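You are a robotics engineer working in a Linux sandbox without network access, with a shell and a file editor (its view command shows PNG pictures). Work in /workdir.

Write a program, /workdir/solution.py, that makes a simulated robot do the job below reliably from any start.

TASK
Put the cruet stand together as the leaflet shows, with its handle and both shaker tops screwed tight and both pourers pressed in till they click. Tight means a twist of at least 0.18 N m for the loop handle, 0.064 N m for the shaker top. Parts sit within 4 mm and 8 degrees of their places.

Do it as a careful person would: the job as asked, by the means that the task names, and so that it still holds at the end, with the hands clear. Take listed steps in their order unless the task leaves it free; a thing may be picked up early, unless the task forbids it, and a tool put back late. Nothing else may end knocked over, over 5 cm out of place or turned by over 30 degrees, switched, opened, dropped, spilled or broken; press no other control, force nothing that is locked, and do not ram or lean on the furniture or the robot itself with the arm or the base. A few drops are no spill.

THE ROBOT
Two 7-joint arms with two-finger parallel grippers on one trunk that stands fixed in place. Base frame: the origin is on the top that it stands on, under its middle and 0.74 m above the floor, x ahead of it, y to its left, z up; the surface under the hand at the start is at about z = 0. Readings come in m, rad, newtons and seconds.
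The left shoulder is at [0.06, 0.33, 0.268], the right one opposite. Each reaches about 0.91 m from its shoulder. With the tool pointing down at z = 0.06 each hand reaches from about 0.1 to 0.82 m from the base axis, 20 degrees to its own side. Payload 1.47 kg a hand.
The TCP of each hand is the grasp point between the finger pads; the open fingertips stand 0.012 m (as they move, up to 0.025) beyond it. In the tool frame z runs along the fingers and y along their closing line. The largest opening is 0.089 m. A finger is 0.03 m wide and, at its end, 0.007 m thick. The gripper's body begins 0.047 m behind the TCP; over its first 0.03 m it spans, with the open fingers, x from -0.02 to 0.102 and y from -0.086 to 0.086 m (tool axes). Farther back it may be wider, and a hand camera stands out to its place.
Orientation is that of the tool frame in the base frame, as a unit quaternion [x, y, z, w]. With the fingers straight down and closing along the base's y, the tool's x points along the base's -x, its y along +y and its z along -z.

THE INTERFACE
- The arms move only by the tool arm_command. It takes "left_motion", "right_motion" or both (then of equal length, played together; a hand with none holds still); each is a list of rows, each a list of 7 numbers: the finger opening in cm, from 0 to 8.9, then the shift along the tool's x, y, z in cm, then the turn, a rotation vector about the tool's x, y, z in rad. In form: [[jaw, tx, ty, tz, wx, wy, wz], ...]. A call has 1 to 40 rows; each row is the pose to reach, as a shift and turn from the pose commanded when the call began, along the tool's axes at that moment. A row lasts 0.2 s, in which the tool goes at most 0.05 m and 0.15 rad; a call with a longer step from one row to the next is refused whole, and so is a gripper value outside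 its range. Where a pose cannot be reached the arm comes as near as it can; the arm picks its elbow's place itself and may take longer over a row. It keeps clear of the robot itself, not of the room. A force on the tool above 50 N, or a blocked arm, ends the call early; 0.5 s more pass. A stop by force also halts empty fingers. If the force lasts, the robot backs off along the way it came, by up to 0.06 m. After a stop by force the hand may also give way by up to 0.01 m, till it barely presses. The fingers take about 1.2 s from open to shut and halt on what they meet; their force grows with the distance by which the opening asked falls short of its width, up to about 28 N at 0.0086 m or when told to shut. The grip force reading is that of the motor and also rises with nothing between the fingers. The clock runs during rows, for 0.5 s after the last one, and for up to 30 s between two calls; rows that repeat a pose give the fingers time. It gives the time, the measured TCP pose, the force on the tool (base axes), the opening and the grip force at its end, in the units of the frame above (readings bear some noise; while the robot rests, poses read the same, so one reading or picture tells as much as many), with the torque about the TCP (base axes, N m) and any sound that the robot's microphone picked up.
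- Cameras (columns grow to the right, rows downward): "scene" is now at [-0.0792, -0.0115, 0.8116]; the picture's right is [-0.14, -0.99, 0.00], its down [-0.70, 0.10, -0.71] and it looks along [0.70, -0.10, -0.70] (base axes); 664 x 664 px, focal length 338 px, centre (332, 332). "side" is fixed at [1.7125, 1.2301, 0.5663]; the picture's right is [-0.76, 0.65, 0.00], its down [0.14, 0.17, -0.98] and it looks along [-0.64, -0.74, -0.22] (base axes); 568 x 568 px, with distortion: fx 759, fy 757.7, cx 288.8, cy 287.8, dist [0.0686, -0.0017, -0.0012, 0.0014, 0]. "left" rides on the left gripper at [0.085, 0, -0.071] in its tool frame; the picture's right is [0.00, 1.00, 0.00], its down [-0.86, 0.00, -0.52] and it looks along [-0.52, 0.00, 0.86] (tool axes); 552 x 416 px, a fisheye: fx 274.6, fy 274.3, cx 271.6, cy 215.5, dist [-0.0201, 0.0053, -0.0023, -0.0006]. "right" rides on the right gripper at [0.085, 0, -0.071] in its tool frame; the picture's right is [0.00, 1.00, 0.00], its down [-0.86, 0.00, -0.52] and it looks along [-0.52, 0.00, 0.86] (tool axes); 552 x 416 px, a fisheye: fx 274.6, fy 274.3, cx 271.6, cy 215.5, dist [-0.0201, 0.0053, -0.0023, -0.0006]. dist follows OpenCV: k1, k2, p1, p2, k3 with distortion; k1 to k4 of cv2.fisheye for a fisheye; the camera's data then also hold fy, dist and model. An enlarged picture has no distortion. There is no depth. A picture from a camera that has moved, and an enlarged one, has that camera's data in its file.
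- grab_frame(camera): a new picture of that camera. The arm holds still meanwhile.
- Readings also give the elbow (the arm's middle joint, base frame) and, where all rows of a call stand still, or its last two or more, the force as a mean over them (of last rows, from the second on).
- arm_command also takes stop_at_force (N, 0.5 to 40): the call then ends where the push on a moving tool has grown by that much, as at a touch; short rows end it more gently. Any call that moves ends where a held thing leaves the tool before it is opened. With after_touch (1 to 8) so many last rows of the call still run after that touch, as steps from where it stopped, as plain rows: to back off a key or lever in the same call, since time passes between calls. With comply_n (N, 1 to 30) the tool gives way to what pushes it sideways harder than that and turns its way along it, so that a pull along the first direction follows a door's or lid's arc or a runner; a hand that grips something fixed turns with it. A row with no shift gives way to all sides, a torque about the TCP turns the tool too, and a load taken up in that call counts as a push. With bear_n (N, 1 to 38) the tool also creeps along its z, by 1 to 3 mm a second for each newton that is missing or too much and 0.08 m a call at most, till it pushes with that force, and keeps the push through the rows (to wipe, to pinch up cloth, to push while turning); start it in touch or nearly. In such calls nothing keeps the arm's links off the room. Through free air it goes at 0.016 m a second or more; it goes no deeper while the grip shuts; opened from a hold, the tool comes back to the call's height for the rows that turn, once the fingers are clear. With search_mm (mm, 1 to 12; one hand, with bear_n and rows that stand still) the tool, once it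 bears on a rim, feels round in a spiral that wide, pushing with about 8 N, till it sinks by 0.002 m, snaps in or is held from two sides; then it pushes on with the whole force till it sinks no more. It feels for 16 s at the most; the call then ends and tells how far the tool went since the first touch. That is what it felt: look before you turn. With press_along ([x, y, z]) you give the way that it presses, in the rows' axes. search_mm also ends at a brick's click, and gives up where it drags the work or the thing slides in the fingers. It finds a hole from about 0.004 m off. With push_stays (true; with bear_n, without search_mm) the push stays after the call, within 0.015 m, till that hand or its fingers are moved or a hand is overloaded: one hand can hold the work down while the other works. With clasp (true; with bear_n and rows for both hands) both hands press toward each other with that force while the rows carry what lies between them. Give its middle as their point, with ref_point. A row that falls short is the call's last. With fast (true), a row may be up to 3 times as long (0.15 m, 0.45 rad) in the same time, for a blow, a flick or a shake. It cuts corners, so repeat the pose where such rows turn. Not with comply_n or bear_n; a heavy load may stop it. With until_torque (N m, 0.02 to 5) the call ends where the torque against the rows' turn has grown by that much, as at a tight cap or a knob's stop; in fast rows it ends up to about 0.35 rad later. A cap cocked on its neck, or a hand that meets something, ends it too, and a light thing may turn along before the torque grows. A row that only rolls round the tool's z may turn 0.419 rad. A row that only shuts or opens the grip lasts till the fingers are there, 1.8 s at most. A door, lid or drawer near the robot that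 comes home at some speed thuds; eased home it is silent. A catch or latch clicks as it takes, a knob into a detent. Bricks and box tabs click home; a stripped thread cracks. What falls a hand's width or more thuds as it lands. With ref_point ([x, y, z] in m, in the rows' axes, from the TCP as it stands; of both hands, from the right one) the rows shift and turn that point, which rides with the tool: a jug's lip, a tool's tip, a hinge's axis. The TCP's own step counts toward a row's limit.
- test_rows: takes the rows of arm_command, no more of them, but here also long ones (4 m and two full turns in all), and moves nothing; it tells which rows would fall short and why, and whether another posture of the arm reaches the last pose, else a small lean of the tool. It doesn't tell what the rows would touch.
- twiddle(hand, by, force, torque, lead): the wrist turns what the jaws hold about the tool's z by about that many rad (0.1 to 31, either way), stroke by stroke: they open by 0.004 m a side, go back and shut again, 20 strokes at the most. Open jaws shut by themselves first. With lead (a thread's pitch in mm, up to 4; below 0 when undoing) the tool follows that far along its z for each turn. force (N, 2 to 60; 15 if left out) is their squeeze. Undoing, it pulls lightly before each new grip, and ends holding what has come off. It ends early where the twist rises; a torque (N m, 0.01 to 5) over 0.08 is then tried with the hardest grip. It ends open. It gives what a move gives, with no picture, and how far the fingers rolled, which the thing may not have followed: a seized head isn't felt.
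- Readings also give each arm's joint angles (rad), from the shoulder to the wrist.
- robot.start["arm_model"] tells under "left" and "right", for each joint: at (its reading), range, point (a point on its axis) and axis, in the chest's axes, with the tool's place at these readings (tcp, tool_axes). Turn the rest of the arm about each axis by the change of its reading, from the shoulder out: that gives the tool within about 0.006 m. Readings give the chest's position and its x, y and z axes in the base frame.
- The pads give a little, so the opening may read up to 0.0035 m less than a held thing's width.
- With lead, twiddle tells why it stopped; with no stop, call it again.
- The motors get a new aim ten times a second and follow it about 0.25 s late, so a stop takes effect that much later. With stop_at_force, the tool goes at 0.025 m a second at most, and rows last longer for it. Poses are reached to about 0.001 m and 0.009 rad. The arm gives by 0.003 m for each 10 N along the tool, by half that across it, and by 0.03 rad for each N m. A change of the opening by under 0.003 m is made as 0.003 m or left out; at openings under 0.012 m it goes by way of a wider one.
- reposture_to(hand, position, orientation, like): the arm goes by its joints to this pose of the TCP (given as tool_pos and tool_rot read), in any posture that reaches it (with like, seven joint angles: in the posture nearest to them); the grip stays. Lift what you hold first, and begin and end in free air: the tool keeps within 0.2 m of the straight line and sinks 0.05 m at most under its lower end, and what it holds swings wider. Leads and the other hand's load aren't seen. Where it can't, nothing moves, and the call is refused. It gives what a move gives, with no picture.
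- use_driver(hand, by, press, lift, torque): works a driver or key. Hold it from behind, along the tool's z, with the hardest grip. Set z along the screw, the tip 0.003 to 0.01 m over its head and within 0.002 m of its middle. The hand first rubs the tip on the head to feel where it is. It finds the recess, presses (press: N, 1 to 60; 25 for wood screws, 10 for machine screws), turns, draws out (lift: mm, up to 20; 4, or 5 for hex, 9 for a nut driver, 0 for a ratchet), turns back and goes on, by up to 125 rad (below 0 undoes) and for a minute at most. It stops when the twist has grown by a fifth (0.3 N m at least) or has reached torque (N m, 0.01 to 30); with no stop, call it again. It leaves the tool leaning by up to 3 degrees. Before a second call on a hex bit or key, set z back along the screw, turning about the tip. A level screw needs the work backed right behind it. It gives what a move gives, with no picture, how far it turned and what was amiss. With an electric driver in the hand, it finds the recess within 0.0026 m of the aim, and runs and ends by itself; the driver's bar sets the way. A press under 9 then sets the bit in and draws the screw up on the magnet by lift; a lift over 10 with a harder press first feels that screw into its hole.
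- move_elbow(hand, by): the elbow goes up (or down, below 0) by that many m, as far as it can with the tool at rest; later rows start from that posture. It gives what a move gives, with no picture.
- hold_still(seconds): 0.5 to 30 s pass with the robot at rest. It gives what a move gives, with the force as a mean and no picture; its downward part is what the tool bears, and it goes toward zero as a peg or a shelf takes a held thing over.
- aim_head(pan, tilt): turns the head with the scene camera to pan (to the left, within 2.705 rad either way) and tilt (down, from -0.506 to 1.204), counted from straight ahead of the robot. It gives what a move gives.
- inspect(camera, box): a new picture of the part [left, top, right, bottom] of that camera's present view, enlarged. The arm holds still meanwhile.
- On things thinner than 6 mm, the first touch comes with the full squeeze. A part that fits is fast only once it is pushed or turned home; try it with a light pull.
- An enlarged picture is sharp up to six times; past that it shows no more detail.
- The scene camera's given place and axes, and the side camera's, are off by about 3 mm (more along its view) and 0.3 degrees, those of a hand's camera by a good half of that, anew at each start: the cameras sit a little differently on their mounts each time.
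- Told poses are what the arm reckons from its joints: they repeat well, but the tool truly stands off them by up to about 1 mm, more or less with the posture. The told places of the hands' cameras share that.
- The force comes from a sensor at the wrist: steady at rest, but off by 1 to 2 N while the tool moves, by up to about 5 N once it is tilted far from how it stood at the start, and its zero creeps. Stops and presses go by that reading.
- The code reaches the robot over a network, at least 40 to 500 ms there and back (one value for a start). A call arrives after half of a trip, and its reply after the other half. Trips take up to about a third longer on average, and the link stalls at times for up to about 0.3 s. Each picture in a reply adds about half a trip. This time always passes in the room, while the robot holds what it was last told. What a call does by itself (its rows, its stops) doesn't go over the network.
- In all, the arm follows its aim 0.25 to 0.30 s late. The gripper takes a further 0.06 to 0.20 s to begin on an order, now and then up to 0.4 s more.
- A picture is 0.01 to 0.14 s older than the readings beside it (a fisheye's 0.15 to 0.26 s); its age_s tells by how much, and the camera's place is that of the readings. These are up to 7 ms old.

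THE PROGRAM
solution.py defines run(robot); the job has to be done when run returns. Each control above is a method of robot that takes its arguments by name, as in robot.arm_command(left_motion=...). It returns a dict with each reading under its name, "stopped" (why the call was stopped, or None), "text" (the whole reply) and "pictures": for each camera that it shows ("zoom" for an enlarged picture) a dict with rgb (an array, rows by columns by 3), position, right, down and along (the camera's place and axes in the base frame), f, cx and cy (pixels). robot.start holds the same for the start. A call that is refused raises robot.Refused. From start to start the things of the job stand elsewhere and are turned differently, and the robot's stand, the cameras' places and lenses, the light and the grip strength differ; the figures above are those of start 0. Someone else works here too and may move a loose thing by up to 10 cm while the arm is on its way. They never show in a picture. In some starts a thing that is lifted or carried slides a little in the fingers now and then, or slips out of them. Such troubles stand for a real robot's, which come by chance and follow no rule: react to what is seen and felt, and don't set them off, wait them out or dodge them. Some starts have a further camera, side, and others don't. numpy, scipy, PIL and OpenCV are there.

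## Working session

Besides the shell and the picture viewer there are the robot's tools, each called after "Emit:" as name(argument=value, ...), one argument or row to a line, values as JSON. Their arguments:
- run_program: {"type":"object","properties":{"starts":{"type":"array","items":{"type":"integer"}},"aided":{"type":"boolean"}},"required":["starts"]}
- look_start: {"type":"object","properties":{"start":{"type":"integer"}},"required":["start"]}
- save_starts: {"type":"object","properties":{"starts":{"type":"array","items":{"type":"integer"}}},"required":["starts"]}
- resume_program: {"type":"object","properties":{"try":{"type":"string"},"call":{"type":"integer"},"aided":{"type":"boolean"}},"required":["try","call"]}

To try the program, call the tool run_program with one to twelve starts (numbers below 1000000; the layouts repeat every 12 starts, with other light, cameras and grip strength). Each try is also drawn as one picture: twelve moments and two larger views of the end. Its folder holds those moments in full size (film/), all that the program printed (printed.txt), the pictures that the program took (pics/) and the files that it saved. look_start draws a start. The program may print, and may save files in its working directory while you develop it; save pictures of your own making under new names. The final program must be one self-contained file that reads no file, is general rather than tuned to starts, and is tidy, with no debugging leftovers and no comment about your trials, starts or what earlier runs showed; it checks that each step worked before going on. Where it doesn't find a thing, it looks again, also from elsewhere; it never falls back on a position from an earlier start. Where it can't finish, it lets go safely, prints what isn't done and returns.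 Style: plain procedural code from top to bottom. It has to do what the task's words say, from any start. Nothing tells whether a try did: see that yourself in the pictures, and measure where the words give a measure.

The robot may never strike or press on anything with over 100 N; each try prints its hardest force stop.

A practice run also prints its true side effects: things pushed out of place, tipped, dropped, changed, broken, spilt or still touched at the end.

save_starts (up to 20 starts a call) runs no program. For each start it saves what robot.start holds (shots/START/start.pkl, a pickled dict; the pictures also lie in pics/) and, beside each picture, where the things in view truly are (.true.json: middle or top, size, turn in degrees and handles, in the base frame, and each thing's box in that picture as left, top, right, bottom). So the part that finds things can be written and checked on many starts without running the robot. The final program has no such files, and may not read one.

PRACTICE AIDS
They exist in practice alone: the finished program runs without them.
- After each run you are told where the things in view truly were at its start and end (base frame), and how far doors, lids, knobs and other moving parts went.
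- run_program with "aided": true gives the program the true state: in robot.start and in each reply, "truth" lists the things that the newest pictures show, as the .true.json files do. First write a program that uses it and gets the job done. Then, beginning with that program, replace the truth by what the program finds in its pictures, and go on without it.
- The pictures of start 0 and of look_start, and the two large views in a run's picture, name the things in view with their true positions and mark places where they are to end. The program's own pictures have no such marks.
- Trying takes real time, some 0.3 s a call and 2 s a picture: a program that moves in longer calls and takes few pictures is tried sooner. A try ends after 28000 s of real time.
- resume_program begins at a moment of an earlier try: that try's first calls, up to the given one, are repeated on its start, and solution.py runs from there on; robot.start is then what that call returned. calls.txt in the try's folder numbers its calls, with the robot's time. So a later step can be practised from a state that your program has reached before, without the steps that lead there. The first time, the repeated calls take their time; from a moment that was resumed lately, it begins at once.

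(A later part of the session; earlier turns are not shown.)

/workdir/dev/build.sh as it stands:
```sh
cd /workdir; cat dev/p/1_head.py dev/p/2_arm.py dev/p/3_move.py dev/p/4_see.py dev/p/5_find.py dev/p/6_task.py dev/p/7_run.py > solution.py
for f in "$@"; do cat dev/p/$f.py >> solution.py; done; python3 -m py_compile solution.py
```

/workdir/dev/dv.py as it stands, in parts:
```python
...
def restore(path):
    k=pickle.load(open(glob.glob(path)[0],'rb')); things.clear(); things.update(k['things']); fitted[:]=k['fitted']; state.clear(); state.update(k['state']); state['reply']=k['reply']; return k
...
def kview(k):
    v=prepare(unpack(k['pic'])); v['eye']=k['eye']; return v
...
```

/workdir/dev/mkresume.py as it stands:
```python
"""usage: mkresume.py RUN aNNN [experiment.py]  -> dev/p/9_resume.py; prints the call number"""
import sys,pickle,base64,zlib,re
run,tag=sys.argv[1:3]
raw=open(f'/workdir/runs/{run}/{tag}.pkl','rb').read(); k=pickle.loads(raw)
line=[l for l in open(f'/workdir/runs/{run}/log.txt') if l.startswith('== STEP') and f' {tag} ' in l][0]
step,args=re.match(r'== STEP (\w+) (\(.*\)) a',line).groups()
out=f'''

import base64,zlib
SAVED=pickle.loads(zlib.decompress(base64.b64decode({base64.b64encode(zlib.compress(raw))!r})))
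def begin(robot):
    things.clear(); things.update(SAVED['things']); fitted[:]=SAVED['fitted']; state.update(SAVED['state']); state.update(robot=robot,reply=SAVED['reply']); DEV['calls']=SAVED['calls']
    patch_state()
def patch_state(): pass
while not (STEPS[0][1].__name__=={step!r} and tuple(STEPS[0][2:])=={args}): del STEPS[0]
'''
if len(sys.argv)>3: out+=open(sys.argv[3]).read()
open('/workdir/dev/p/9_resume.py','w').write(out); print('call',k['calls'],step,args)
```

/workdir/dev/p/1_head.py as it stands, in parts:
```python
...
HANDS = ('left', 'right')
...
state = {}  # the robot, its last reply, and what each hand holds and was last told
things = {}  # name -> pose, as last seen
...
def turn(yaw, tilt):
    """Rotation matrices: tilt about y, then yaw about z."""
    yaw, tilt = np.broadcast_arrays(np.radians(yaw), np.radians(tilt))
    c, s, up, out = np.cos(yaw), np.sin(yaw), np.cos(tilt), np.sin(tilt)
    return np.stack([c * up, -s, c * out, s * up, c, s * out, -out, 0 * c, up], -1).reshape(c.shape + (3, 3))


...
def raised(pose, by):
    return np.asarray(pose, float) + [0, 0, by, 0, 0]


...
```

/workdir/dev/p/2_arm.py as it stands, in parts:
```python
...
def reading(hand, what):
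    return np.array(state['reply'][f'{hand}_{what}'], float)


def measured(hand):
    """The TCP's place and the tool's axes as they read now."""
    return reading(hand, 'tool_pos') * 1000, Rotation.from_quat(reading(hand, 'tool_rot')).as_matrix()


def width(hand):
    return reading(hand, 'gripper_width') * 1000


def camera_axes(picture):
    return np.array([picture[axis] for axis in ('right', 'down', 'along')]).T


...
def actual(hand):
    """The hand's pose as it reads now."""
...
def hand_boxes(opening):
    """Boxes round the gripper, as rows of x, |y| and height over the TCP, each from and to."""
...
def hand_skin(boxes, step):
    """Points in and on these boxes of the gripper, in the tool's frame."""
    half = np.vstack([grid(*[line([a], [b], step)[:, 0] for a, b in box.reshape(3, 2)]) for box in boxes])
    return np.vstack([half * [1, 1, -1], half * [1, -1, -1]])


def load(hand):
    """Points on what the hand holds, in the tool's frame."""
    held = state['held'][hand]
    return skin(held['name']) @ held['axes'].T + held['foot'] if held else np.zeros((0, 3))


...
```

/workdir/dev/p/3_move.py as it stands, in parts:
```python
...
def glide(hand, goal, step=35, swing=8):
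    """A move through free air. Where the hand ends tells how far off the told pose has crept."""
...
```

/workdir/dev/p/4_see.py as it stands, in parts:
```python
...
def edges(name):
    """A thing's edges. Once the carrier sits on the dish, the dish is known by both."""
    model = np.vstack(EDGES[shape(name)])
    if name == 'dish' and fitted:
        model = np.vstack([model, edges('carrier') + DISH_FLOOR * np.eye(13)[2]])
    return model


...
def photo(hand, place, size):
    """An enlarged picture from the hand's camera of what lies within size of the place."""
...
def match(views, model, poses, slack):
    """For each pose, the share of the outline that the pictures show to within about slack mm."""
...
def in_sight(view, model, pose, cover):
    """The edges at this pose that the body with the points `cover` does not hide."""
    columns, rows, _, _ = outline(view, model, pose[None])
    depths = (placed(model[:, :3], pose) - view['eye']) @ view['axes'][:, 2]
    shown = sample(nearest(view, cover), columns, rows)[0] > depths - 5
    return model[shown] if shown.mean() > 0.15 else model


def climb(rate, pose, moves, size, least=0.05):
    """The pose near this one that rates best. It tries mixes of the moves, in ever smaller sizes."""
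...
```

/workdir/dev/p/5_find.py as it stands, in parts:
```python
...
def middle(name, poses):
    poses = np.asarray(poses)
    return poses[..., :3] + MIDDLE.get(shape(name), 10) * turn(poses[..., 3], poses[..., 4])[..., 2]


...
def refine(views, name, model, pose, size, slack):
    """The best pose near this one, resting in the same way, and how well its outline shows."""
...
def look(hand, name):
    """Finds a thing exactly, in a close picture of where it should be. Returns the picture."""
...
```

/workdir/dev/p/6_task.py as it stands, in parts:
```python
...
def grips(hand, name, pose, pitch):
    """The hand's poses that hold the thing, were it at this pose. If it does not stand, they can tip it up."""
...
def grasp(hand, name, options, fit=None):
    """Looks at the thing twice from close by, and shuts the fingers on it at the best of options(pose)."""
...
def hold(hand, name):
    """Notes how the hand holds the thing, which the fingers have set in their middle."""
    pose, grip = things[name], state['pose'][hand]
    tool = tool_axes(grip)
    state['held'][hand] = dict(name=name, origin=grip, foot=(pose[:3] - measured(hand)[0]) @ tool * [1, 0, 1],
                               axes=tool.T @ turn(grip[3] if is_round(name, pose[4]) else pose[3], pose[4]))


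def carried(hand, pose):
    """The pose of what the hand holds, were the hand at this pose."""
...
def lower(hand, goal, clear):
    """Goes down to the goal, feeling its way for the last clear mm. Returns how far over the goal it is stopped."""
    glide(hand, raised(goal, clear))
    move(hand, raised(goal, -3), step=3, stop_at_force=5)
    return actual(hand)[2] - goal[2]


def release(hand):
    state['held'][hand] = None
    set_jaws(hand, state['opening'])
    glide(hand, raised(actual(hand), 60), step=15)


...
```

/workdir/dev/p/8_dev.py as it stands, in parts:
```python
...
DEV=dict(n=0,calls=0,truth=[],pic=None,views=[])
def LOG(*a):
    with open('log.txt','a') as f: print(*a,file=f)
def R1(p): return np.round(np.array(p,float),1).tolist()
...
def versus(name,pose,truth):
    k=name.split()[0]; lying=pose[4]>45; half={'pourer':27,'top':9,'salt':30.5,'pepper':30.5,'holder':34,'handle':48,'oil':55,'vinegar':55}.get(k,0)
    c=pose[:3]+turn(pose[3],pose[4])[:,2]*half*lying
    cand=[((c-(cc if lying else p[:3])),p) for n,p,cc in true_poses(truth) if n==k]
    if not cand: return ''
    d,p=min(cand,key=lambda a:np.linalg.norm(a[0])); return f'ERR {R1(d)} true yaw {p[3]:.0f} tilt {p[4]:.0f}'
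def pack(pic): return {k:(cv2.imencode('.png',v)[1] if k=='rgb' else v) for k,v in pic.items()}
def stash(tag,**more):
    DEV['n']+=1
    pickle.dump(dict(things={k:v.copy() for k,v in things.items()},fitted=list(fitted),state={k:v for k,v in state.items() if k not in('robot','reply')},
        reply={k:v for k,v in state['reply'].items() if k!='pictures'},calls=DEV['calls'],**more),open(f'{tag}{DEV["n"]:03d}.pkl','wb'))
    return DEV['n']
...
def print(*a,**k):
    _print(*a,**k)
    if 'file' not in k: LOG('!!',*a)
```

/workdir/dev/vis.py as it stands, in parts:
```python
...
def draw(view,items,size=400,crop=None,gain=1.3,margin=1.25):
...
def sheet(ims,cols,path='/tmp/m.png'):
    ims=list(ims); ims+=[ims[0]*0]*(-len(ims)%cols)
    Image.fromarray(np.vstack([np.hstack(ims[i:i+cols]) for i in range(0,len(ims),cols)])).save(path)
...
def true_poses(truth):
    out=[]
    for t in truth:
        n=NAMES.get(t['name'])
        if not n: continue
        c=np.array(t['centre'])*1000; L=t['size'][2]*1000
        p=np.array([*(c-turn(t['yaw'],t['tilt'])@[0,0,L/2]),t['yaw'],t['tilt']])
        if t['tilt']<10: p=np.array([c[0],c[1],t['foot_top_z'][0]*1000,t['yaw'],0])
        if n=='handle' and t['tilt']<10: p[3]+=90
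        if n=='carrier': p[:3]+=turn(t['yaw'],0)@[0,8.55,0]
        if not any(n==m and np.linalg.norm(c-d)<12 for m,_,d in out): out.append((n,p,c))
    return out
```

```bash
cd /workdir; cat runs/030_start4/log.txt | cut -c1-200 | head -80
```

```text
   GRASP left [592.2, 346.8, 29.7, 250.0, 30.0] gap 14.4 opening 44
#276 547 travel<grasp l [592.4, 346.0, 90.2, -110.1, 29.9] F[0.3, -0.4, -0.2] T0.04 w43.7 [0.3, 0.4, -0.2, 2.1, -0.7, 0.7, 1.9]
   LOOK k001 top 1 [592.4, 346.2, 0.0, 0.0, 0.0] rate 0.57 moved 0.5 ERR [1.4, 1.2, 0.0] true yaw -152 tilt 0
#278 549 grasp<run l [592.7, 346.4, 84.7, -110.1, 29.9] F[0.5, -0.6, 0.1] T0.06 w43.7
   LOOK k002 top 1 [592.4, 346.2, 0.0, 0.0, 0.0] rate 0.57 moved 0.0 ERR [1.4, 1.2, 0.0] true yaw -152 tilt 0
#280 551 grasp<run l [592.2, 345.9, 65.3, -110.1, 29.9] F[0.1, -0.5, -0.1] T0.03 w43.7
#281 553 grasp<run l [592.4, 346.3, 29.8, -110.2, 30.3] F[0.3, -0.2, -0.3] T0.04 w43.7
#282 555 set_jaws<grasp l [592.3, 346.4, 29.7, -110.0, 30.4] F[0.5, -0.6, -0.1] T0.05 w31.9
#283 562 travel<run l [656.8, 116.8, 75.2, 71.7, 29.6] F[0.0, 1.3, -0.4] T0.05 w31.9 [-0.6, 1.2, 1.2, 1.4, -0.6, 1.1, -1.4]
#284 565 travel<run l [565.9, -8.5, 120.0, 50.1, 30.0] F[0.1, 0.7, -0.3] T0.04 w31.9 [-0.4, 1.2, 1.3, 1.4, -0.6, 1.3, -1.4]
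   LOOK k003 salt [542.2, -35.4, 6.0, -160.0, 0.0] rate 0.87 moved 0.7 ERR [1.2, 1.6, 0.0] true yaw 130 tilt 0
   TRUTH top 1 ERR [-1.0, -1.4, 0.3] true yaw 8 tilt 0
#288 568 run<<module> l [542.2, -35.9, 120.1, 50.0, 30.1] F[0.1, 0.5, 0.0] T0.04 w31.9
#289 569 trial<run l [542.3, -35.5, 101.1, 50.1, 30.1] F[0.2, 0.6, -0.2] T0.04 w31.9
#290 571 trial<run l [542.6, -35.7, 96.6, 50.1, 30.1] F[0.3, 0.5, 0.4] T0.03 w31.9 stopped in row 6 (left hand): TOUCH
   TRIAL (0, 0) err above [0.1, -0.1] at stop [0.1, -0.5, 4.9] F [-0.0, -0.1, 0.6] T [0.02, 0.01, -0.01] True
#291 572 trial<run l [542.7, -35.9, 96.6, 50.0, 30.1] F[-0.2, 1.2, 3.3] T0.03 w31.9
      pushed [0.1, -0.7, 4.9] F [0.2, 0.7, 3.5] T [0.04, 0.06, -0.01]
#292 573 trial<run l [542.5, -35.3, 101.6, 50.1, 29.9] F[0.2, 0.3, -0.3] T0.01 w31.9
#293 574 trial<run l [542.5, -34.4, 101.5, 50.1, 30.0] F[0.1, 0.6, -0.5] T0.04 w31.9
#294 576 trial<run l [542.4, -34.6, 96.9, 50.0, 30.1] F[0.3, 0.3, 0.8] T0.04 w31.9 stopped in row 6 (left hand): TOUCH
   TRIAL (0.7, 0) err above [0.4, 0.5] at stop [0.9, 0.4, 5.2] F [-0.1, -0.3, 1.3] T [-0.04, 0.03, 0.0] True
#295 577 trial<run l [542.6, -35.0, 96.7, 50.0, 30.2] F[0.0, 0.0, 3.1] T0.03 w31.9
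      pushed [0.7, -0.0, 5.0] F [-0.5, -0.3, 3.6] T [-0.02, 0.06, -0.01]
#296 579 trial<run l [543.0, -34.7, 101.6, 50.1, 30.0] F[0.4, 0.5, -0.3] T0.01 w31.9
#297 580 trial<run l [541.6, -36.1, 101.6, 50.1, 30.0] F[0.4, 0.8, -0.3] T0.03 w31.9
#298 582 trial<run l [541.4, -36.6, 92.0, 50.0, 29.4] F[-0.1, 0.7, 0.2] T0.06 w31.9 stopped in row 9 (left hand): TOUCH
   TRIAL (-0.7, 0) err above [-0.1, 0.0] at stop [-1.3, -0.1, 0.3] F [-0.4, 0.3, 0.5] T [-0.03, 0.0, 0.03] True
#299 584 trial<run l [541.3, -36.5, 101.7, 50.0, 29.4] F[0.2, 0.8, -1.0] T0.04 w31.9
#300 585 trial<run l [541.6, -35.7, 101.4, 50.1, 30.1] F[0.1, 0.2, -1.0] T0.02 w31.9
#301 587 trial<run l [541.5, -35.6, 92.2, 50.0, 30.2] F[-0.3, -0.6, 0.7] T0.04 w31.9 stopped in row 9 (left hand): TOUCH
   TRIAL (0, 0.7) err above [-0.5, -0.4] at stop [-0.5, 0.4, 0.5] F [-0.9, -0.2, 1.7] T [-0.09, 0.07, 0.02] True
#302 589 trial<run l [541.5, -35.2, 101.4, 50.1, 30.1] F[0.1, 0.0, -1.0] T0.02 w31.9
#303 590 trial<run l [542.3, -35.9, 101.5, 50.1, 30.2] F[-1.1, 0.1, -0.8] T0.06 w31.9
#304 592 trial<run l [542.6, -36.7, 92.1, 50.1, 30.2] F[-1.1, -0.3, 0.6] T0.04 w31.9 stopped in row 9 (left hand): TOUCH
   TRIAL (0, -0.7) err above [-0.2, 0.3] at stop [-0.6, -1.1, 0.4] F [-0.3, -0.3, 1.4] T [0.03, -0.02, -0.02] True
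#305 594 trial<run l [542.6, -36.6, 101.9, 50.1, 30.1] F[0.2, 0.5, -0.8] T0.03 w31.9
#306 595 trial<run l [542.2, -35.3, 101.7, 50.0, 30.3] F[-0.9, -1.3, -0.8] T0.03 w31.9
#307 597 trial<run l [542.6, -35.1, 92.4, 50.0, 30.5] F[-0.6, 0.1, 0.2] T0.04 w31.6 stopped in row 9 (left hand): TOUCH
   TRIAL (1.4, 0) err above [-1.2, 0.1] at stop [0.6, -0.1, 0.7] F [1.3, 0.7, 1.0] T [0.04, -0.05, 0.01] True
#308 599 trial<run l [542.5, -34.8, 101.5, 50.0, 30.4] F[0.2, 0.6, -1.0] T0.04 w31.6
#309 600 trial<run l [541.1, -36.0, 102.1, 49.9, 30.1] F[0.0, 0.6, -0.9] T0.05 w31.6
#310 602 trial<run l [541.0, -37.1, 92.2, 50.0, 29.8] F[-0.1, 0.4, 0.5] T0.04 w31.6 stopped in row 9 (left hand): TOUCH
   TRIAL (-1.4, 0) err above [0.4, 0.5] at stop [-2.0, -0.1, 0.5] F [-0.2, -0.1, 1.4] T [0.04, -0.0, -0.01] True
#311 604 trial<run l [540.4, -36.9, 101.5, 50.0, 29.7] F[0.4, 0.6, -1.2] T0.02 w31.6
#312 605 trial<run l [540.9, -34.9, 102.4, 49.9, 29.8] F[0.9, -1.5, -0.8] T0.04 w31.6
#313 607 trial<run l [541.6, -35.3, 92.6, 50.0, 30.3] F[-0.1, -0.1, 0.8] T0.04 w31.6 stopped in row 9 (left hand): TOUCH
   TRIAL (0, 1.4) err above [-0.3, -0.0] at stop [-0.2, 0.6, 0.9] F [0.4, 1.7, 1.6] T [0.09, 0.01, 0.0] True
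#314 609 trial<run l [541.3, -35.2, 101.5, 50.0, 30.2] F[0.5, 0.3, -0.9] T0.02 w31.6
#315 610 trial<run l [543.2, -35.9, 101.3, 50.0, 30.2] F[0.0, 0.4, -0.7] T0.02 w31.6
#316 612 trial<run l [542.6, -36.6, 92.4, 49.9, 29.9] F[0.0, 0.2, 0.3] T0.02 w31.6 stopped in row 9 (left hand): TOUCH
   TRIAL (0, -1.4) err above [0.4, 0.4] at stop [-0.5, -1.0, 0.7] F [-0.2, -0.1, 1.0] T [0.04, 0.01, 0.0] True
#317 614 trial<run l [542.2, -36.4, 101.4, 49.9, 29.9] F[0.0, 0.6, -1.0] T0.04 w31.6
#318 615 run<<module> l [564.6, -8.4, 120.6, 49.9, 30.0] F[-0.9, 0.0, -0.5] T0.01 w31.6
   LOOK k004 salt [542.2, -32.6, 6.0, -160.0, 0.0] rate 0.24 moved 2.9 ERR [-24.9, -1.2, -37.6] true yaw 137 tilt 30
```

```bash
cd /workdir; cat > /tmp/a1.py <<'E'
exec(open('/workdir/dev/dv.py').read())
k=restore('/workdir/runs/030_start4/k003.pkl'); v=kview(k)
hand='left'
c=carried(hand,actual(hand)); print('carried',R1(c), 'hand',R1(actual(hand)), 'eye',R1(v['eye']))
for t in k['truth']: print(t['name'],t['centre'],t.get('foot_top_z'),t['tilt'])
m=edges('top 1')
p,r=refine([v],'top 1',m,c,2,0.4); print(R1(p),r)
p2,r2=climb(lambda poses,step: match([v],m,poses,step),c,np.eye(5)[:3],2); print(R1(p2),r2)
im=draw(v,[(m,c),(edges('salt'),k['found'][0])],600,margin=2.2,gain=1.1)
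k=restore('/workdir/runs/030_start4/k002.pkl'); v=kview(k)
im2=draw(v,[(m,k['found'][0])],600,margin=2.2,gain=1.1)
sheet([im,im2],2)
E
python3 /tmp/a1.py; sed -n 1,60p dev/vis.py
```

```text
carried [566.0, -8.4, 90.3, 50.1, 0.0] hand [565.9, -8.5, 120.0, 50.1, 30.0] eye [541.7, -36.9, 222.2]
cruet stand dish [0.499, -0.07, 0.044] [0.0, 0.088] 0
ring carrier [0.498, -0.062, 0.04] [0.006, 0.074] 0
oil cruet [0.618, -0.354, 0.059] [0.004, 0.114] 0
vinegar cruet [0.447, 0.105, 0.059] [0.004, 0.114] 0
salt shaker [0.541, -0.037, 0.037] [0.006, 0.067] 0
pepper shaker [0.45, -0.052, 0.037] [0.006, 0.067] 0
toothpick holder [0.492, -0.021, 0.04] [0.006, 0.074] 0
loop handle [0.499, -0.07, 0.122] [0.074, 0.17] 0
pourer [0.484, 0.281, 0.016] [0.002, 0.03] 90
pourer [0.659, 0.175, 0.016] [0.002, 0.03] 90
shaker top [0.567, -0.008, 0.099] [0.09, 0.108] 0
shaker top [0.556, 0.157, 0.013] [0.004, 0.022] 0
right cruet tray [0.547, 0.175, 0.008] [0.0, 0.016] 0
left cruet tray [0.522, -0.433, 0.01] [0.0, 0.02] 0
cruet leaflet [0.219, -0.264, 0.133] [0.0, 0.265] 0
[567.6, -6.4, 90.3, 50.1, 0.0] 0.4604998920524612
[567.6, -6.4, 90.4, 50.1, 0.0] 0.46059253470034084
import pickle,types,numpy as np,json,glob,cv2,time,sys
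from PIL import Image
np.set_printoptions(precision=2,suppress=True,linewidth=220)
import os
for f in os.environ.get('PARTS','1_head 2_arm 3_move 4_see').split(): exec(compile(open(f'/workdir/dev/p/{f}.py').read(),f,'exec'))
def loadpic(path):
    c=json.load(open(path.replace('.png','.json'))); c['rgb']=np.array(Image.open(path).convert('RGB')); return c
def loadk(path):
    k=pickle.load(open(path,'rb')); k['pic']['rgb']=cv2.imdecode(k['pic']['rgb'],1); return k
def draw(view,items,size=400,crop=None,gain=1.3,margin=1.25):
    pts=[outline(view,m,np.array([p],float)) for m,p in items]
    U=np.concatenate([o[0][0][o[3][0]>0] for o in pts]); V=np.concatenate([o[1][0][o[3][0]>0] for o in pts])
    if crop is None and len(U): crop=((U.min()+U.max())/2,(V.min()+V.max())/2,max(np.ptp(U),np.ptp(V))*margin/2+3)
    if crop is None: crop=(view['cx'],view['cy'],view['cx'])
    k=size/2/crop[2]; M=np.array([[k,0,size/2-k*crop[0]],[0,k,size/2-k*crop[1]]])
    im=np.clip(cv2.warpAffine(view['rgb'].astype(np.float32),M,(size,size),flags=cv2.INTER_CUBIC)*gain,0,255).astype(np.uint8)
    for u,v in zip(U,V): cv2.circle(im,(int(16*(k*u+M[0,2])),int(16*(k*v+M[1,2]))),16,(255,0,255),-1,cv2.LINE_AA,4)
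    return im
def sheet(ims,cols,path='/tmp/m.png'):
    ims=list(ims); ims+=[ims[0]*0]*(-len(ims)%cols)
    Image.fromarray(np.vstack([np.hstack(ims[i:i+cols]) for i in range(0,len(ims),cols)])).save(path)
def label(im,t): cv2.putText(im,t,(3,13),0,0.45,(0,255,255),1,cv2.LINE_AA); return im
NAMES={'cruet stand dish':'dish','ring carrier':'carrier','oil cruet':'oil','vinegar cruet':'vinegar','salt shaker':'salt','pepper shaker':'pepper','toothpick holder':'holder','loop handle':'handle','pourer':'pourer','shaker top':'top'}
def true_poses(truth):
    out=[]
    for t in truth:
        n=NAMES.get(t['name'])
        if not n: continue
        c=np.array(t['centre'])*1000; L=t['size'][2]*1000
        p=np.array([*(c-turn(t['yaw'],t['tilt'])@[0,0,L/2]),t['yaw'],t['tilt']])
        if t['tilt']<10: p=np.array([c[0],c[1],t['foot_top_z'][0]*1000,t['yaw'],0])
        if n=='handle' and t['tilt']<10: p[3]+=90
        if n=='carrier': p[:3]+=turn(t['yaw'],0)@[0,8.55,0]
        if not any(n==m and np.linalg.norm(c-d)<12 for m,_,d in out): out.append((n,p,c))
    return out
```

View /tmp/m.png

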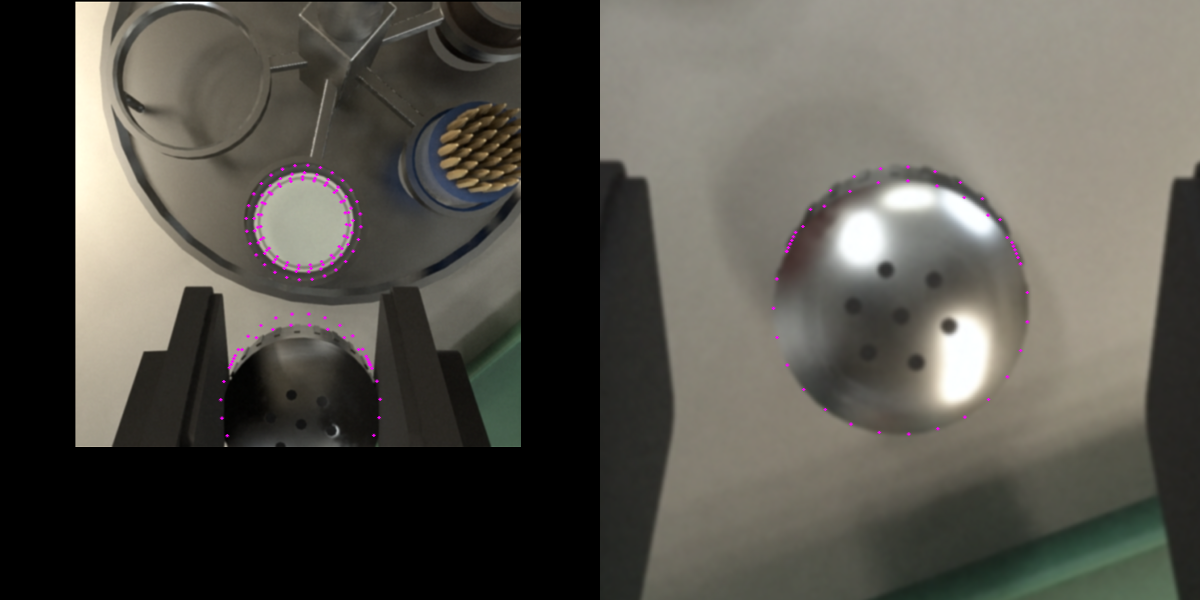

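```bash
cd /workdir; cat > /tmp/exp2.py <<'E'
def patch_state():
    things['tray 2']=np.array([522.,-433,0,3,0])
def in_hand(hand,tag):
    name=state['held'][hand]['name']; c=carried(hand,actual(hand))
    v=photo(hand,middle(name,c),45); tcp,tool=measured(hand)
    m=in_sight(v,edges(name),c,hand_skin(hand_boxes(width(hand)+4)[:2],6)@tool.T+tcp)
    H=turn(actual(hand)[3],0)
    p,r=climb(lambda poses,step: match([v],m,poses,step),c,np.eye(5)[:2],2)
    q,s=climb(lambda poses,step: match([v],m,poses,step),p,np.eye(5)[:3],2)
    n=stash('k',pic=pack(DEV['pic']),name=name,truth=DEV['truth'],eye=v['eye'],found=(p,r),cover=np.zeros((1,3)))
    LOG('   INHAND',tag,f'k{n:03d}','xy',R1((p-c)[:3]@H),round(r,2),'xyz',R1((q-c)[:3]@H),round(s,2),versus(name,c,DEV['truth']))
def run(robot):
    begin(robot); hand,name='left','top 1'
    for yaw,pitch in((250,30),(200,30),(140,30),(250,-30),(200,-30),(250,30)):
        def options(pose):
            g=grips(hand,name,pose,pitch); return g[[np.argmin(np.abs(g[:,3]-yaw))]]
        try: grasp(hand,name,options)
        except RuntimeError as e: LOG('!!',e); continue
        hold(hand,name); start=state['pose'][hand].copy()
        in_hand(hand,'shut')
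        glide(hand,raised(start,25),25); in_hand(hand,'lifted')
        glide(hand,[start+[0,0,70,0,0],start+[0,-120,70,-100,0]],25); in_hand(hand,'carried')
        glide(hand,[start+[0,0,70,0,0]],25); in_hand(hand,'back')
        lower(hand,start,16); release(hand); look(hand,name)
E
python3 dev/mkresume.py 029_start4 a044 /tmp/exp2.py; bash dev/build.sh 8_dev 9_resume
```

```text
call 275 fit_top ('top 1',)
```

Emit:
resume_program(
  try="029_start4",
  call=275,
  aided=true,
)

```text
start 4: the program ran to its end; ended at 665 s after 78 calls; force stops 0; side effects: none; picture: runs/031_start4/film.png
truly, at the start (base frame, m): cruet stand dish middle [0.627, -0.084, 0.044], turned -78.0 degrees; ring carrier middle [0.467, -0.416, 0.038], turned 93.0 degrees; oil cruet middle [0.619, -0.353, 0.059], turned 93.0 degrees; vinegar cruet middle [0.447, 0.105, 0.059], turned 90.0 degrees; salt shaker middle [0.547, 0.105, 0.035], turned 90.0 degrees; pepper shaker middle [0.623, -0.433, 0.035], turned 93.0 degrees; toothpick holder middle [0.637, 0.1, 0.038], turned 90.0 degrees; loop handle middle [0.566, -0.511, 0.052], turned 93.0 degrees; pourer middle [0.485, 0.283, 0.016], turned -39.0 degrees; pourer middle [0.657, 0.176, 0.016], turned 58.0 degrees; shaker top middle [0.591, 0.345, 0.009], turned -152.0 degrees; shaker top middle [0.556, 0.157, 0.013], turned -49.0 degrees; cruet leaflet middle [0.219, -0.264, 0.133], turned 91.0 degrees; right cruet tray middle [0.547, 0.175, 0.008], turned 90.0 degrees
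truly, at the end (base frame, m): cruet stand dish middle [0.499, -0.07, 0.044], turned -81.0 degrees; ring carrier middle [0.498, -0.062, 0.04], turned -171.0 degrees; oil cruet middle [0.618, -0.354, 0.059], turned 93.0 degrees; vinegar cruet middle [0.447, 0.105, 0.059], turned 90.0 degrees; salt shaker middle [0.541, -0.037, 0.037], turned 130.0 degrees; pepper shaker middle [0.45, -0.052, 0.037], turned -169.0 degrees; toothpick holder middle [0.492, -0.021, 0.04], turned 120.0 degrees; loop handle middle [0.499, -0.07, 0.122], turned -165.0 degrees; pourer middle [0.484, 0.281, 0.016], turned -122.0 degrees; pourer middle [0.659, 0.175, 0.016], turned -31.0 degrees; shaker top middle [0.594, 0.344, 0.009], turned -151.0 degrees; shaker top middle [0.556, 0.157, 0.013], turned -49.0 degrees; red staff t-shirt middle [0.512, 0.487, 0.044], its own corners (two of the hem, then the upper outer ends) [[0.521, 0.393, 0.005], [0.493, 0.497, 0.002], [0.642, 0.406, 0.012], [0.453, 0.417, 0.001]], the middle of its top edge [0.545, 0.598, 0.005], 12% lying open; right cruet tray middle [0.547, 0.175, 0.008], turned 90.0 degrees; left cruet tray middle [0.522, -0.433, 0.01], turned 93.0 degrees; cruet leaflet middle [0.219, -0.264, 0.133], turned 91.0 degrees
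```

```bash
cd /workdir; grep -v '^#' runs/031_start4/log.txt | cut -c1-200
```

```text
   GRASP left [592.2, 346.8, 29.7, 250.0, 30.0] gap 14.4 opening 44
   LOOK k001 top 1 [592.4, 346.2, 0.0, 0.0, 0.0] rate 0.62 moved 0.5 ERR [1.4, 1.2, 0.0] true yaw -152 tilt 0
   LOOK k002 top 1 [592.2, 346.0, 0.0, 0.0, 0.0] rate 0.60 moved 0.3 ERR [1.2, 1.0, 0.0] true yaw -152 tilt 0
   INHAND shut k003 xy [-0.1, 0.8, 0.0] 0.68 xyz [-0.2, 0.8, 0.2] 0.68 ERR [0.4, 1.0, 0.0] true yaw -152 tilt 0
   INHAND lifted k004 xy [-0.2, 0.8, 0.0] 0.67 xyz [-0.3, 0.8, 0.4] 0.68 ERR [0.5, 1.4, 0.3] true yaw -152 tilt 0
   INHAND carried k005 xy [1.0, -0.9, 0.0] 0.7 xyz [0.8, -1.0, 0.5] 0.72 ERR [1.2, -0.3, -0.0] true yaw 108 tilt 0
   INHAND back k006 xy [-0.5, 0.5, 0.0] 0.67 xyz [-0.7, 0.6, 0.4] 0.68 ERR [0.4, 0.8, -0.2] true yaw -152 tilt 0
   LOWER short 0.1
   LOOK k007 top 1 [593.2, 346.2, 0.0, 0.0, 0.0] rate 0.58 moved 1.0 ERR [1.2, 1.2, 0.0] true yaw -152 tilt 0
   GRASP left [593.2, 346.2, 29.7, 200.0, 30.0] gap -100.0 opening 44
!! there is no room to take the top 1
   GRASP left [593.2, 346.2, 29.7, 140.0, 30.0] gap -100.0 opening 44
!! there is no room to take the top 1
   GRASP left [593.2, 346.2, 29.7, 250.0, -30.0] gap 6.6 opening 44
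   LOOK k008 top 1 [592.6, 346.0, 0.0, 0.0, 0.0] rate 0.54 moved 0.7 ERR [0.6, 1.0, 0.0] true yaw -152 tilt 0
   LOOK k009 top 1 [592.9, 345.9, 0.0, 0.0, 0.0] rate 0.53 moved 0.3 ERR [0.9, 0.9, 0.0] true yaw -152 tilt 0
   INHAND shut k010 xy [0.9, 0.8, 0.0] 0.22 xyz [-1.3, 0.6, 0.9] 0.27 ERR [-0.1, 0.9, -0.0] true yaw -152 tilt 0
   INHAND lifted k011 xy [-0.6, 1.0, 0.0] 0.33 xyz [-2.7, 0.9, 1.0] 0.38 ERR [-0.1, 1.7, -0.0] true yaw -152 tilt 0
   INHAND carried k012 xy [0.9, -0.8, 0.0] 0.28 xyz [-1.6, -0.7, 1.1] 0.34 ERR [0.9, 0.0, 0.7] true yaw 109 tilt 0
   INHAND back k013 xy [-0.5, 1.1, 0.0] 0.31 xyz [-2.6, 0.8, 1.0] 0.35 ERR [-0.3, 1.2, -0.2] true yaw -151 tilt 0
   LOWER short 0.0
   LOOK k014 top 1 [593.6, 345.8, 0.0, 0.0, 0.0] rate 0.56 moved 0.8 ERR [0.6, 0.8, 0.0] true yaw -151 tilt 0
   GRASP left [593.6, 345.8, 29.7, 200.0, -30.0] gap 1.5 opening 44
   LOOK k015 top 1 [593.4, 346.0, 0.0, 0.0, 0.0] rate 0.57 moved 0.4 ERR [0.4, 1.0, 0.0] true yaw -151 tilt 0
   LOOK k016 top 1 [593.5, 345.8, 0.0, 0.0, 0.0] rate 0.53 moved 0.3 ERR [0.5, 0.8, 0.0] true yaw -151 tilt 0
   INHAND shut k017 xy [0.7, -0.2, 0.0] 0.27 xyz [-2.1, -0.0, 1.2] 0.35 ERR [0.7, 1.4, 0.0] true yaw -151 tilt 0
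   INHAND lifted k018 xy [0.5, -0.2, 0.0] 0.28 xyz [-2.1, 0.0, 1.2] 0.35 ERR [0.8, 0.6, 0.4] true yaw -151 tilt 0
   INHAND carried k019 xy [2.4, -1.0, 0.0] 0.33 xyz [1.0, -1.0, 0.6] 0.36 ERR [0.3, -0.2, 0.5] true yaw 109 tilt 0
   INHAND back k020 xy [0.0, -0.4, 0.0] 0.29 xyz [-1.9, -0.2, 0.8] 0.33 ERR [0.9, 0.7, 0.5] true yaw -151 tilt 0
   LOWER short 0.3
   LOOK k021 top 1 [593.6, 346.4, 0.0, 0.0, 0.0] rate 0.55 moved 0.6 ERR [0.6, 1.4, 0.0] true yaw -151 tilt 0
   GRASP left [593.6, 346.4, 29.7, 250.0, 30.0] gap 14.0 opening 44
   LOOK k022 top 1 [594.4, 346.1, 0.0, 0.0, 0.0] rate 0.60 moved 0.8 ERR [1.4, 1.1, 0.0] true yaw -151 tilt 0
   LOOK k023 top 1 [594.4, 346.1, 0.0, 0.0, 0.0] rate 0.59 moved 0.0 ERR [1.4, 1.1, 0.0] true yaw -151 tilt 0
   INHAND shut k024 xy [0.0, 0.7, 0.0] 0.72 xyz [0.0, 0.7, 0.2] 0.72 ERR [0.7, 1.0, -0.0] true yaw -151 tilt 0
   INHAND lifted k025 xy [-0.0, 0.6, 0.0] 0.64 xyz [-0.1, 0.6, 0.5] 0.65 ERR [0.7, 2.0, -0.2] true yaw -151 tilt 0
   INHAND carried k026 xy [1.1, -0.8, 0.0] 0.73 xyz [1.0, -0.8, 0.2] 0.74 ERR [1.6, -0.1, -0.1] true yaw 109 tilt 0
   INHAND back k027 xy [0.1, 0.4, 0.0] 0.67 xyz [0.0, 0.3, 0.2] 0.67 ERR [0.6, 1.6, -0.2] true yaw -151 tilt 0
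   LOWER short 0.2
   LOOK k028 top 1 [595.1, 346.2, 0.0, 0.0, 0.0] rate 0.58 moved 0.8 ERR [1.1, 2.2, 0.0] true yaw -151 tilt 0
```

```bash
cd /workdir; cat > /tmp/a1.py <<'E'
exec(open('/workdir/dev/dv.py').read())
for run,ns in (('031_start4',[2,3,4,5,6,10,12,13,17,19,24,26]),('030_start4',[2,3])):
  for n in ns:
    k=restore(f'/workdir/runs/{run}/k{n:03d}.pkl'); hand='left'
    tcp,tool=measured(hand); pic=k['pic']
    e=(1000*np.array(pic['position'])-tcp)@tool
    print(run,n,R1(actual(hand)),'eye in tool',np.round(e,2),'start',np.round(state['lens'][hand]['eye'],2),'base diff',np.round(tool@(e-state['lens'][hand]['eye']),2))
print(pic.keys())
E
python3 /tmp/a1.py
```

```text
031_start4 2 [592.1, 345.7, 84.8, 250.0, 30.1] eye in tool [ 86.36   0.48 -70.24] start [ 84.26   0.87 -70.77] base diff [0.34 2.09 0.6 ]
031_start4 3 [592.3, 345.7, 29.9, 250.0, 30.1] eye in tool [ 85.95   0.86 -69.9 ] start [ 84.26   0.87 -70.77] base diff [0.64 1.79 0.1 ]
031_start4 4 [592.4, 346.1, 55.2, 250.0, 30.1] eye in tool [ 86.18   0.7  -70.  ] start [ 84.26   0.87 -70.77] base diff [0.54 1.99 0.3 ]
031_start4 5 [592.1, 225.8, 99.9, 150.1, 29.8] eye in tool [ 85.31  -1.05 -70.9 ] start [ 84.26   0.87 -70.77] base diff [1.69 1.24 0.64]
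031_start4 6 [592.4, 345.7, 99.7, 249.9, 29.7] eye in tool [ 86.31   0.62 -70.03] start [ 84.26   0.87 -70.77] base diff [0.5  2.1  0.38]
031_start4 10 [593.0, 346.1, 29.7, 249.7, -29.9] eye in tool [ 85.78   0.39 -71.47] start [ 84.26   0.87 -70.77] base diff [ 0.13  1.74 -0.15]
031_start4 12 [593.1, 225.9, 100.4, 149.8, -30.1] eye in tool [ 85.11  -1.05 -70.53] start [ 84.26   0.87 -70.77] base diff [ 1.5   1.34 -0.64]
031_start4 13 [592.8, 346.5, 99.5, 249.9, -30.2] eye in tool [ 85.9    0.84 -71.19] start [ 84.26   0.87 -70.77] base diff [ 0.53  1.54 -0.46]
031_start4 17 [593.4, 345.3, 29.9, 199.9, -29.8] eye in tool [ 85.82  -0.31 -71.5 ] start [ 84.26   0.87 -70.77] base diff [ 1.22  1.69 -0.14]
031_start4 19 [593.3, 225.0, 99.4, 99.8, -30.2] eye in tool [ 84.24  -1.32 -70.35] start [ 84.26   0.87 -70.77] base diff [ 2.12  0.59 -0.34]
031_start4 24 [594.8, 346.2, 30.2, 250.0, 30.0] eye in tool [ 85.92   0.72 -69.99] start [ 84.26   0.87 -70.77] base diff [0.49 1.77 0.16]
031_start4 26 [594.7, 225.8, 100.1, 149.8, 30.1] eye in tool [ 85.18  -1.13 -70.37] start [ 84.26   0.87 -70.77] base diff [1.87 1.22 0.11]
030_start4 2 [592.7, 346.4, 84.7, 249.9, 29.9] eye in tool [ 86.18   0.59 -70.19] start [ 84.26   0.87 -70.77] base diff [0.41 1.94 0.46]
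030_start4 3 [565.9, -8.5, 120.0, 50.1, 30.0] eye in tool [ 83.94  -0.1  -71.14] start [ 84.26   0.87 -70.77] base diff [ 1.03 -0.27  0.17]
dict_keys(['position', 'right', 'down', 'along', 'f', 'cx', 'cy', 'age_s', 'rgb'])
```

```bash
cd /workdir; cat > /tmp/a1.py <<'E'
exec(open('/workdir/dev/dv.py').read())
import re
for run in ('029_start4','029_start0','029_start3','029_start7'):
  D={'left':[],'right':[]}
  for f in sorted(glob.glob(f'/workdir/runs/{run}/k*.pkl')):
    k=restore(f); pic=k['pic']; P=1000*np.array(pic['position'])
    hand=min(HANDS,key=lambda h:abs(np.linalg.norm(P-measured(h)[0])-110))
    tcp,tool=measured(hand); pose,rate=k['found']
    s=versus(k['name'],pose,k['truth']); m=re.match(r'ERR (\[.*\])',s); err=np.array(eval(m.group(1))) if m else np.full(3,99.)
    D[hand].append((tcp,tool,P,err,rate,k['eye'],actual(hand),k['name'],reading(hand,'joint angles')))
  for hand,L in D.items():
    if len(L)<6: continue
    A=np.vstack([np.hstack([t[1],np.eye(3)]) for t in L]); b=np.hstack([t[2]-t[0] for t in L])
    x=np.linalg.lstsq(A,b,rcond=None)[0]; r=(A@x-b).reshape(-1,3)
    x1=np.linalg.lstsq(A[:,:3],b,rcond=None)[0]; r1=(A[:,:3]@x1-b).reshape(-1,3)
    print(run,hand,len(L),'tool+base',x,'res',r.std(0),'| tool only',x1,r1.std(0))
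    G=[t for t in L if np.abs(t[3]).max()<3.9 and t[4]>0.4]
    if len(G)<5: continue
    # errors with raw told camera and rigid nominal camera (only xy of the eye shift is undone)
    for tag,eye in (('told',lambda t:t[2]),('rigid',lambda t:t[0]+t[1]@[85,0,-71])):
        e=np.array([t[3][:2]+(eye(t)-t[5])[:2] for t in G]); B=np.vstack([t[1][:2] for t in G])
        y=np.linalg.lstsq(B,e.ravel(),rcond=None)[0]; res=(e.ravel()-B@y).reshape(-1,2)
        print('    ',tag,len(G),'fit',y,'res mean',res.mean(0),'std',res.std(0))
E
python3 /tmp/a1.py
```

```text
029_start4 left 34 tool+base [ 85.03   0.03 -70.56   0.75   0.98   0.14] res [0.18 0.22 0.19] | tool only [ 85.35  -0.34 -70.99] [0.31 0.4  0.22]
     told 26 fit [ 1.3  -1.   -2.93] res mean [0.67 0.75] std [0.66 0.88]
     rigid 26 fit [ 0.78 -0.63 -2.2 ] res mean [0.23 0.2 ] std [0.37 0.54]
029_start4 right 22 tool+base [ 85.06   0.01 -70.5    0.42  -0.51   0.54] res [0.19 0.26 0.18] | tool only [ 85.02   0.36 -71.  ] [0.26 0.37 0.18]
     told 15 fit [-0.05 -0.64  0.98] res mean [ 0.12 -0.37] std [0.46 0.4 ]
     rigid 15 fit [-0.13 -0.97 -0.88] res mean [-0.06  0.1 ] std [0.4  0.32]
029_start0 left 18 tool+base [ 85.03   0.05 -61.75  -1.14   0.35   8.99] res [0.16 0.18 0.14] | tool only [ 84.91   0.09 -70.74] [0.2  0.19 0.14]
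029_start3 left 18 tool+base [ 85.06   0.07 -50.21   0.8    0.2   20.52] res [0.16 0.15 0.2 ] | tool only [ 85.12   0.03 -70.73] [0.16 0.18 0.2 ]
029_start7 left 6 tool+base [ 85.04  -0.04 -68.42   0.57   0.67   2.39] res [0.12 0.18 0.11] | tool only [ 85.35  -0.4  -70.81] [0.22 0.4  0.11]
029_start7 right 18 tool+base [ 85.45  -0.01 -65.73   0.37  -0.43   4.99] res [0.2  0.16 0.19] | tool only [ 85.45   0.06 -70.72] [0.21 0.15 0.19]
     told 6 fit [ 2.05  2.38 -6.97] res mean [0. 0.] std [0.14 0.1 ]
     rigid 6 fit [1.64 1.81 8.04] res mean [-0. -0.] std [0.09 0.12]
```

```bash
cd /workdir; cat > /tmp/a1.py <<'E'
exec(open('/workdir/dev/dv.py').read())
np.set_printoptions(precision=3)
ref=None
for run,ns in (('031_start4',[3,4,5,6,24,25,26,27,10,11,12,13,17,18,19,20]),):
  for n in ns:
    k=restore(f'/workdir/runs/{run}/k{n:03d}.pkl'); hand='left'
    tcp,tool=measured(hand); pic=k['pic']; Rr=tool.T@camera_axes(pic)
    Rc=state['lens'][hand]['axes'].T@Rr
    print(n,R1(actual(hand)[3:]),np.degrees(Rotation.from_matrix(Rc).as_rotvec()),pic['f'],pic['cx'],pic['rgb'].shape)
print(np.degrees(Rotation.from_matrix(state['lens'][hand]['axes']).as_euler('zyx')), state['lens'][hand]['axes'])
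for s in range(8):
    st=pickle.load(open(f'/workdir/shots/{s}/start.pkl','rb'))
    for h in HANDS:
        tool=Rotation.from_quat(st[h+'_tool_rot']).as_matrix(); p=st['pictures'][h]
        Rr=tool.T@camera_axes(p); N=turn(0,-31)@turn(90,0)
        print(s,h,(1000*(np.array(p['position'])-st[h+'_tool_pos']))@tool,np.degrees(Rotation.from_matrix(Rr@N.T).as_rotvec()),p['f'],p['cx'],p['cy'])
E
python3 /tmp/a1.py; ls runs/031_start4/pics | head -5; cat runs/031_start4/pics/$(ls runs/031_start4/pics | grep json | head -1)
```

```text
3 [250.0, 30.1] [-0.137 -0.119 -0.007] 688.4 284.5 (366216,)
4 [250.0, 30.1] [-0.146 -0.114 -0.018] 688.4 284.5 (368233,)
5 [150.1, 29.8] [-0.113 -0.04   0.088] 688.4 284.5 (376919,)
6 [249.9, 29.7] [-0.049 -0.147  0.074] 688.4 284.5 (369895,)
24 [250.0, 30.0] [-0.117 -0.085 -0.012] 686.8 284.5 (365959,)
25 [250.0, 30.0] [-0.114 -0.085 -0.015] 686.8 284.5 (368581,)
26 [149.8, 30.1] [-0.18   0.03  -0.068] 686.8 284.5 (373106,)
27 [250.0, 29.9] [-0.098 -0.091  0.059] 686.8 284.5 (371269,)
10 [249.7, -29.9] [-0.072 -0.072 -0.029] 639.9 283.8 (378014,)
11 [249.7, -29.9] [-0.068 -0.079 -0.065] 639.9 283.8 (382248,)
12 [149.8, -30.1] [-0.135 -0.088 -0.186] 639.9 283.8 (378306,)
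13 [249.9, -30.2] [-0.033 -0.232 -0.069] 639.9 283.8 (396797,)
17 [199.9, -29.8] [-0.016 -0.132 -0.07 ] 632.8 283.8 (366721,)
18 [199.9, -29.8] [-0.031 -0.154 -0.092] 632.8 283.8 (370716,)
19 [99.8, -30.2] [-0.124 -0.024 -0.063] 632.8 283.8 (384038,)
20 [200.2, -30.2] [-0.051 -0.155 -0.007] 632.8 283.8 (378322,)
[ 90.092 -31.058  -0.038] [[-0.001 -0.857 -0.516]
 [ 1.    -0.002  0.001]
 [-0.001 -0.516  0.857]]
0 left [ 86.158   0.4   -70.972] [ 0.081 -0.083 -0.039] 274.6 271.6 215.5
0 right [ 84.501   0.431 -70.8  ] [ 0.056 -0.147 -0.093] 274.6 271.6 215.5
1 left [ 85.059   0.7   -70.77 ] [ 0.028 -0.158 -0.141] 274.6 271.6 215.5
1 right [ 84.5   0.  -71. ] [ 0.015 -0.077 -0.097] 274.6 271.6 215.5
2 left [ 84.742  -1.158 -70.733] [ 0.196 -0.15   0.014] 274.6 271.6 215.5
2 right [ 85.699  -0.371 -70.9  ] [ 0.105 -0.077 -0.02 ] 274.6 271.6 215.5
3 left [ 84.5    -0.069 -70.8  ] [-0.068 -0.031 -0.102] 274.6 271.6 215.5
3 right [ 85.1  -0.4 -70.9] [-0.025  0.003 -0.088] 274.6 271.6 215.5
4 left [ 84.257   0.869 -70.769] [-0.085 -0.058  0.079] 274.6 271.6 215.5
4 right [ 84.5  -0.4 -70.9] [-0.038 -0.064  0.089] 274.6 271.6 215.5
5 left [ 85.659  -0.8   -70.671] [-0.016 -0.119 -0.063] 274.6 271.6 215.5
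5 right [ 85.501   0.329 -70.8  ] [-0.047 -0.131 -0.103] 274.6 271.6 215.5
6 left [ 84.5   1.1 -70.9] [ 0.061 -0.072 -0.045] 274.6 271.6 215.5
6 right [ 84.342  -0.5   -71.131] [ 0.115 -0.145 -0.026] 274.6 271.6 215.5
7 left [ 84.058   0.568 -70.768] [-0.006 -0.034  0.103] 274.6 271.6 215.5
7 right [ 84.9  -0.2 -70.6] [-0.02  -0.115  0.082] 274.6 271.6 215.5
317_zoom.json
317_zoom.png
319_zoom.json
319_zoom.png
321_zoom.json
{"position": [0.6409, 0.0007, 0.1676], "right": [0.3411, -0.9401, 0.0016], "down": [-0.5904, -0.2129, 0.7784], "along": [-0.7314, -0.2665, -0.6277], "f": 590.3, "cx": 286.6, "cy": 452.7, "age_s": 0.232}
```

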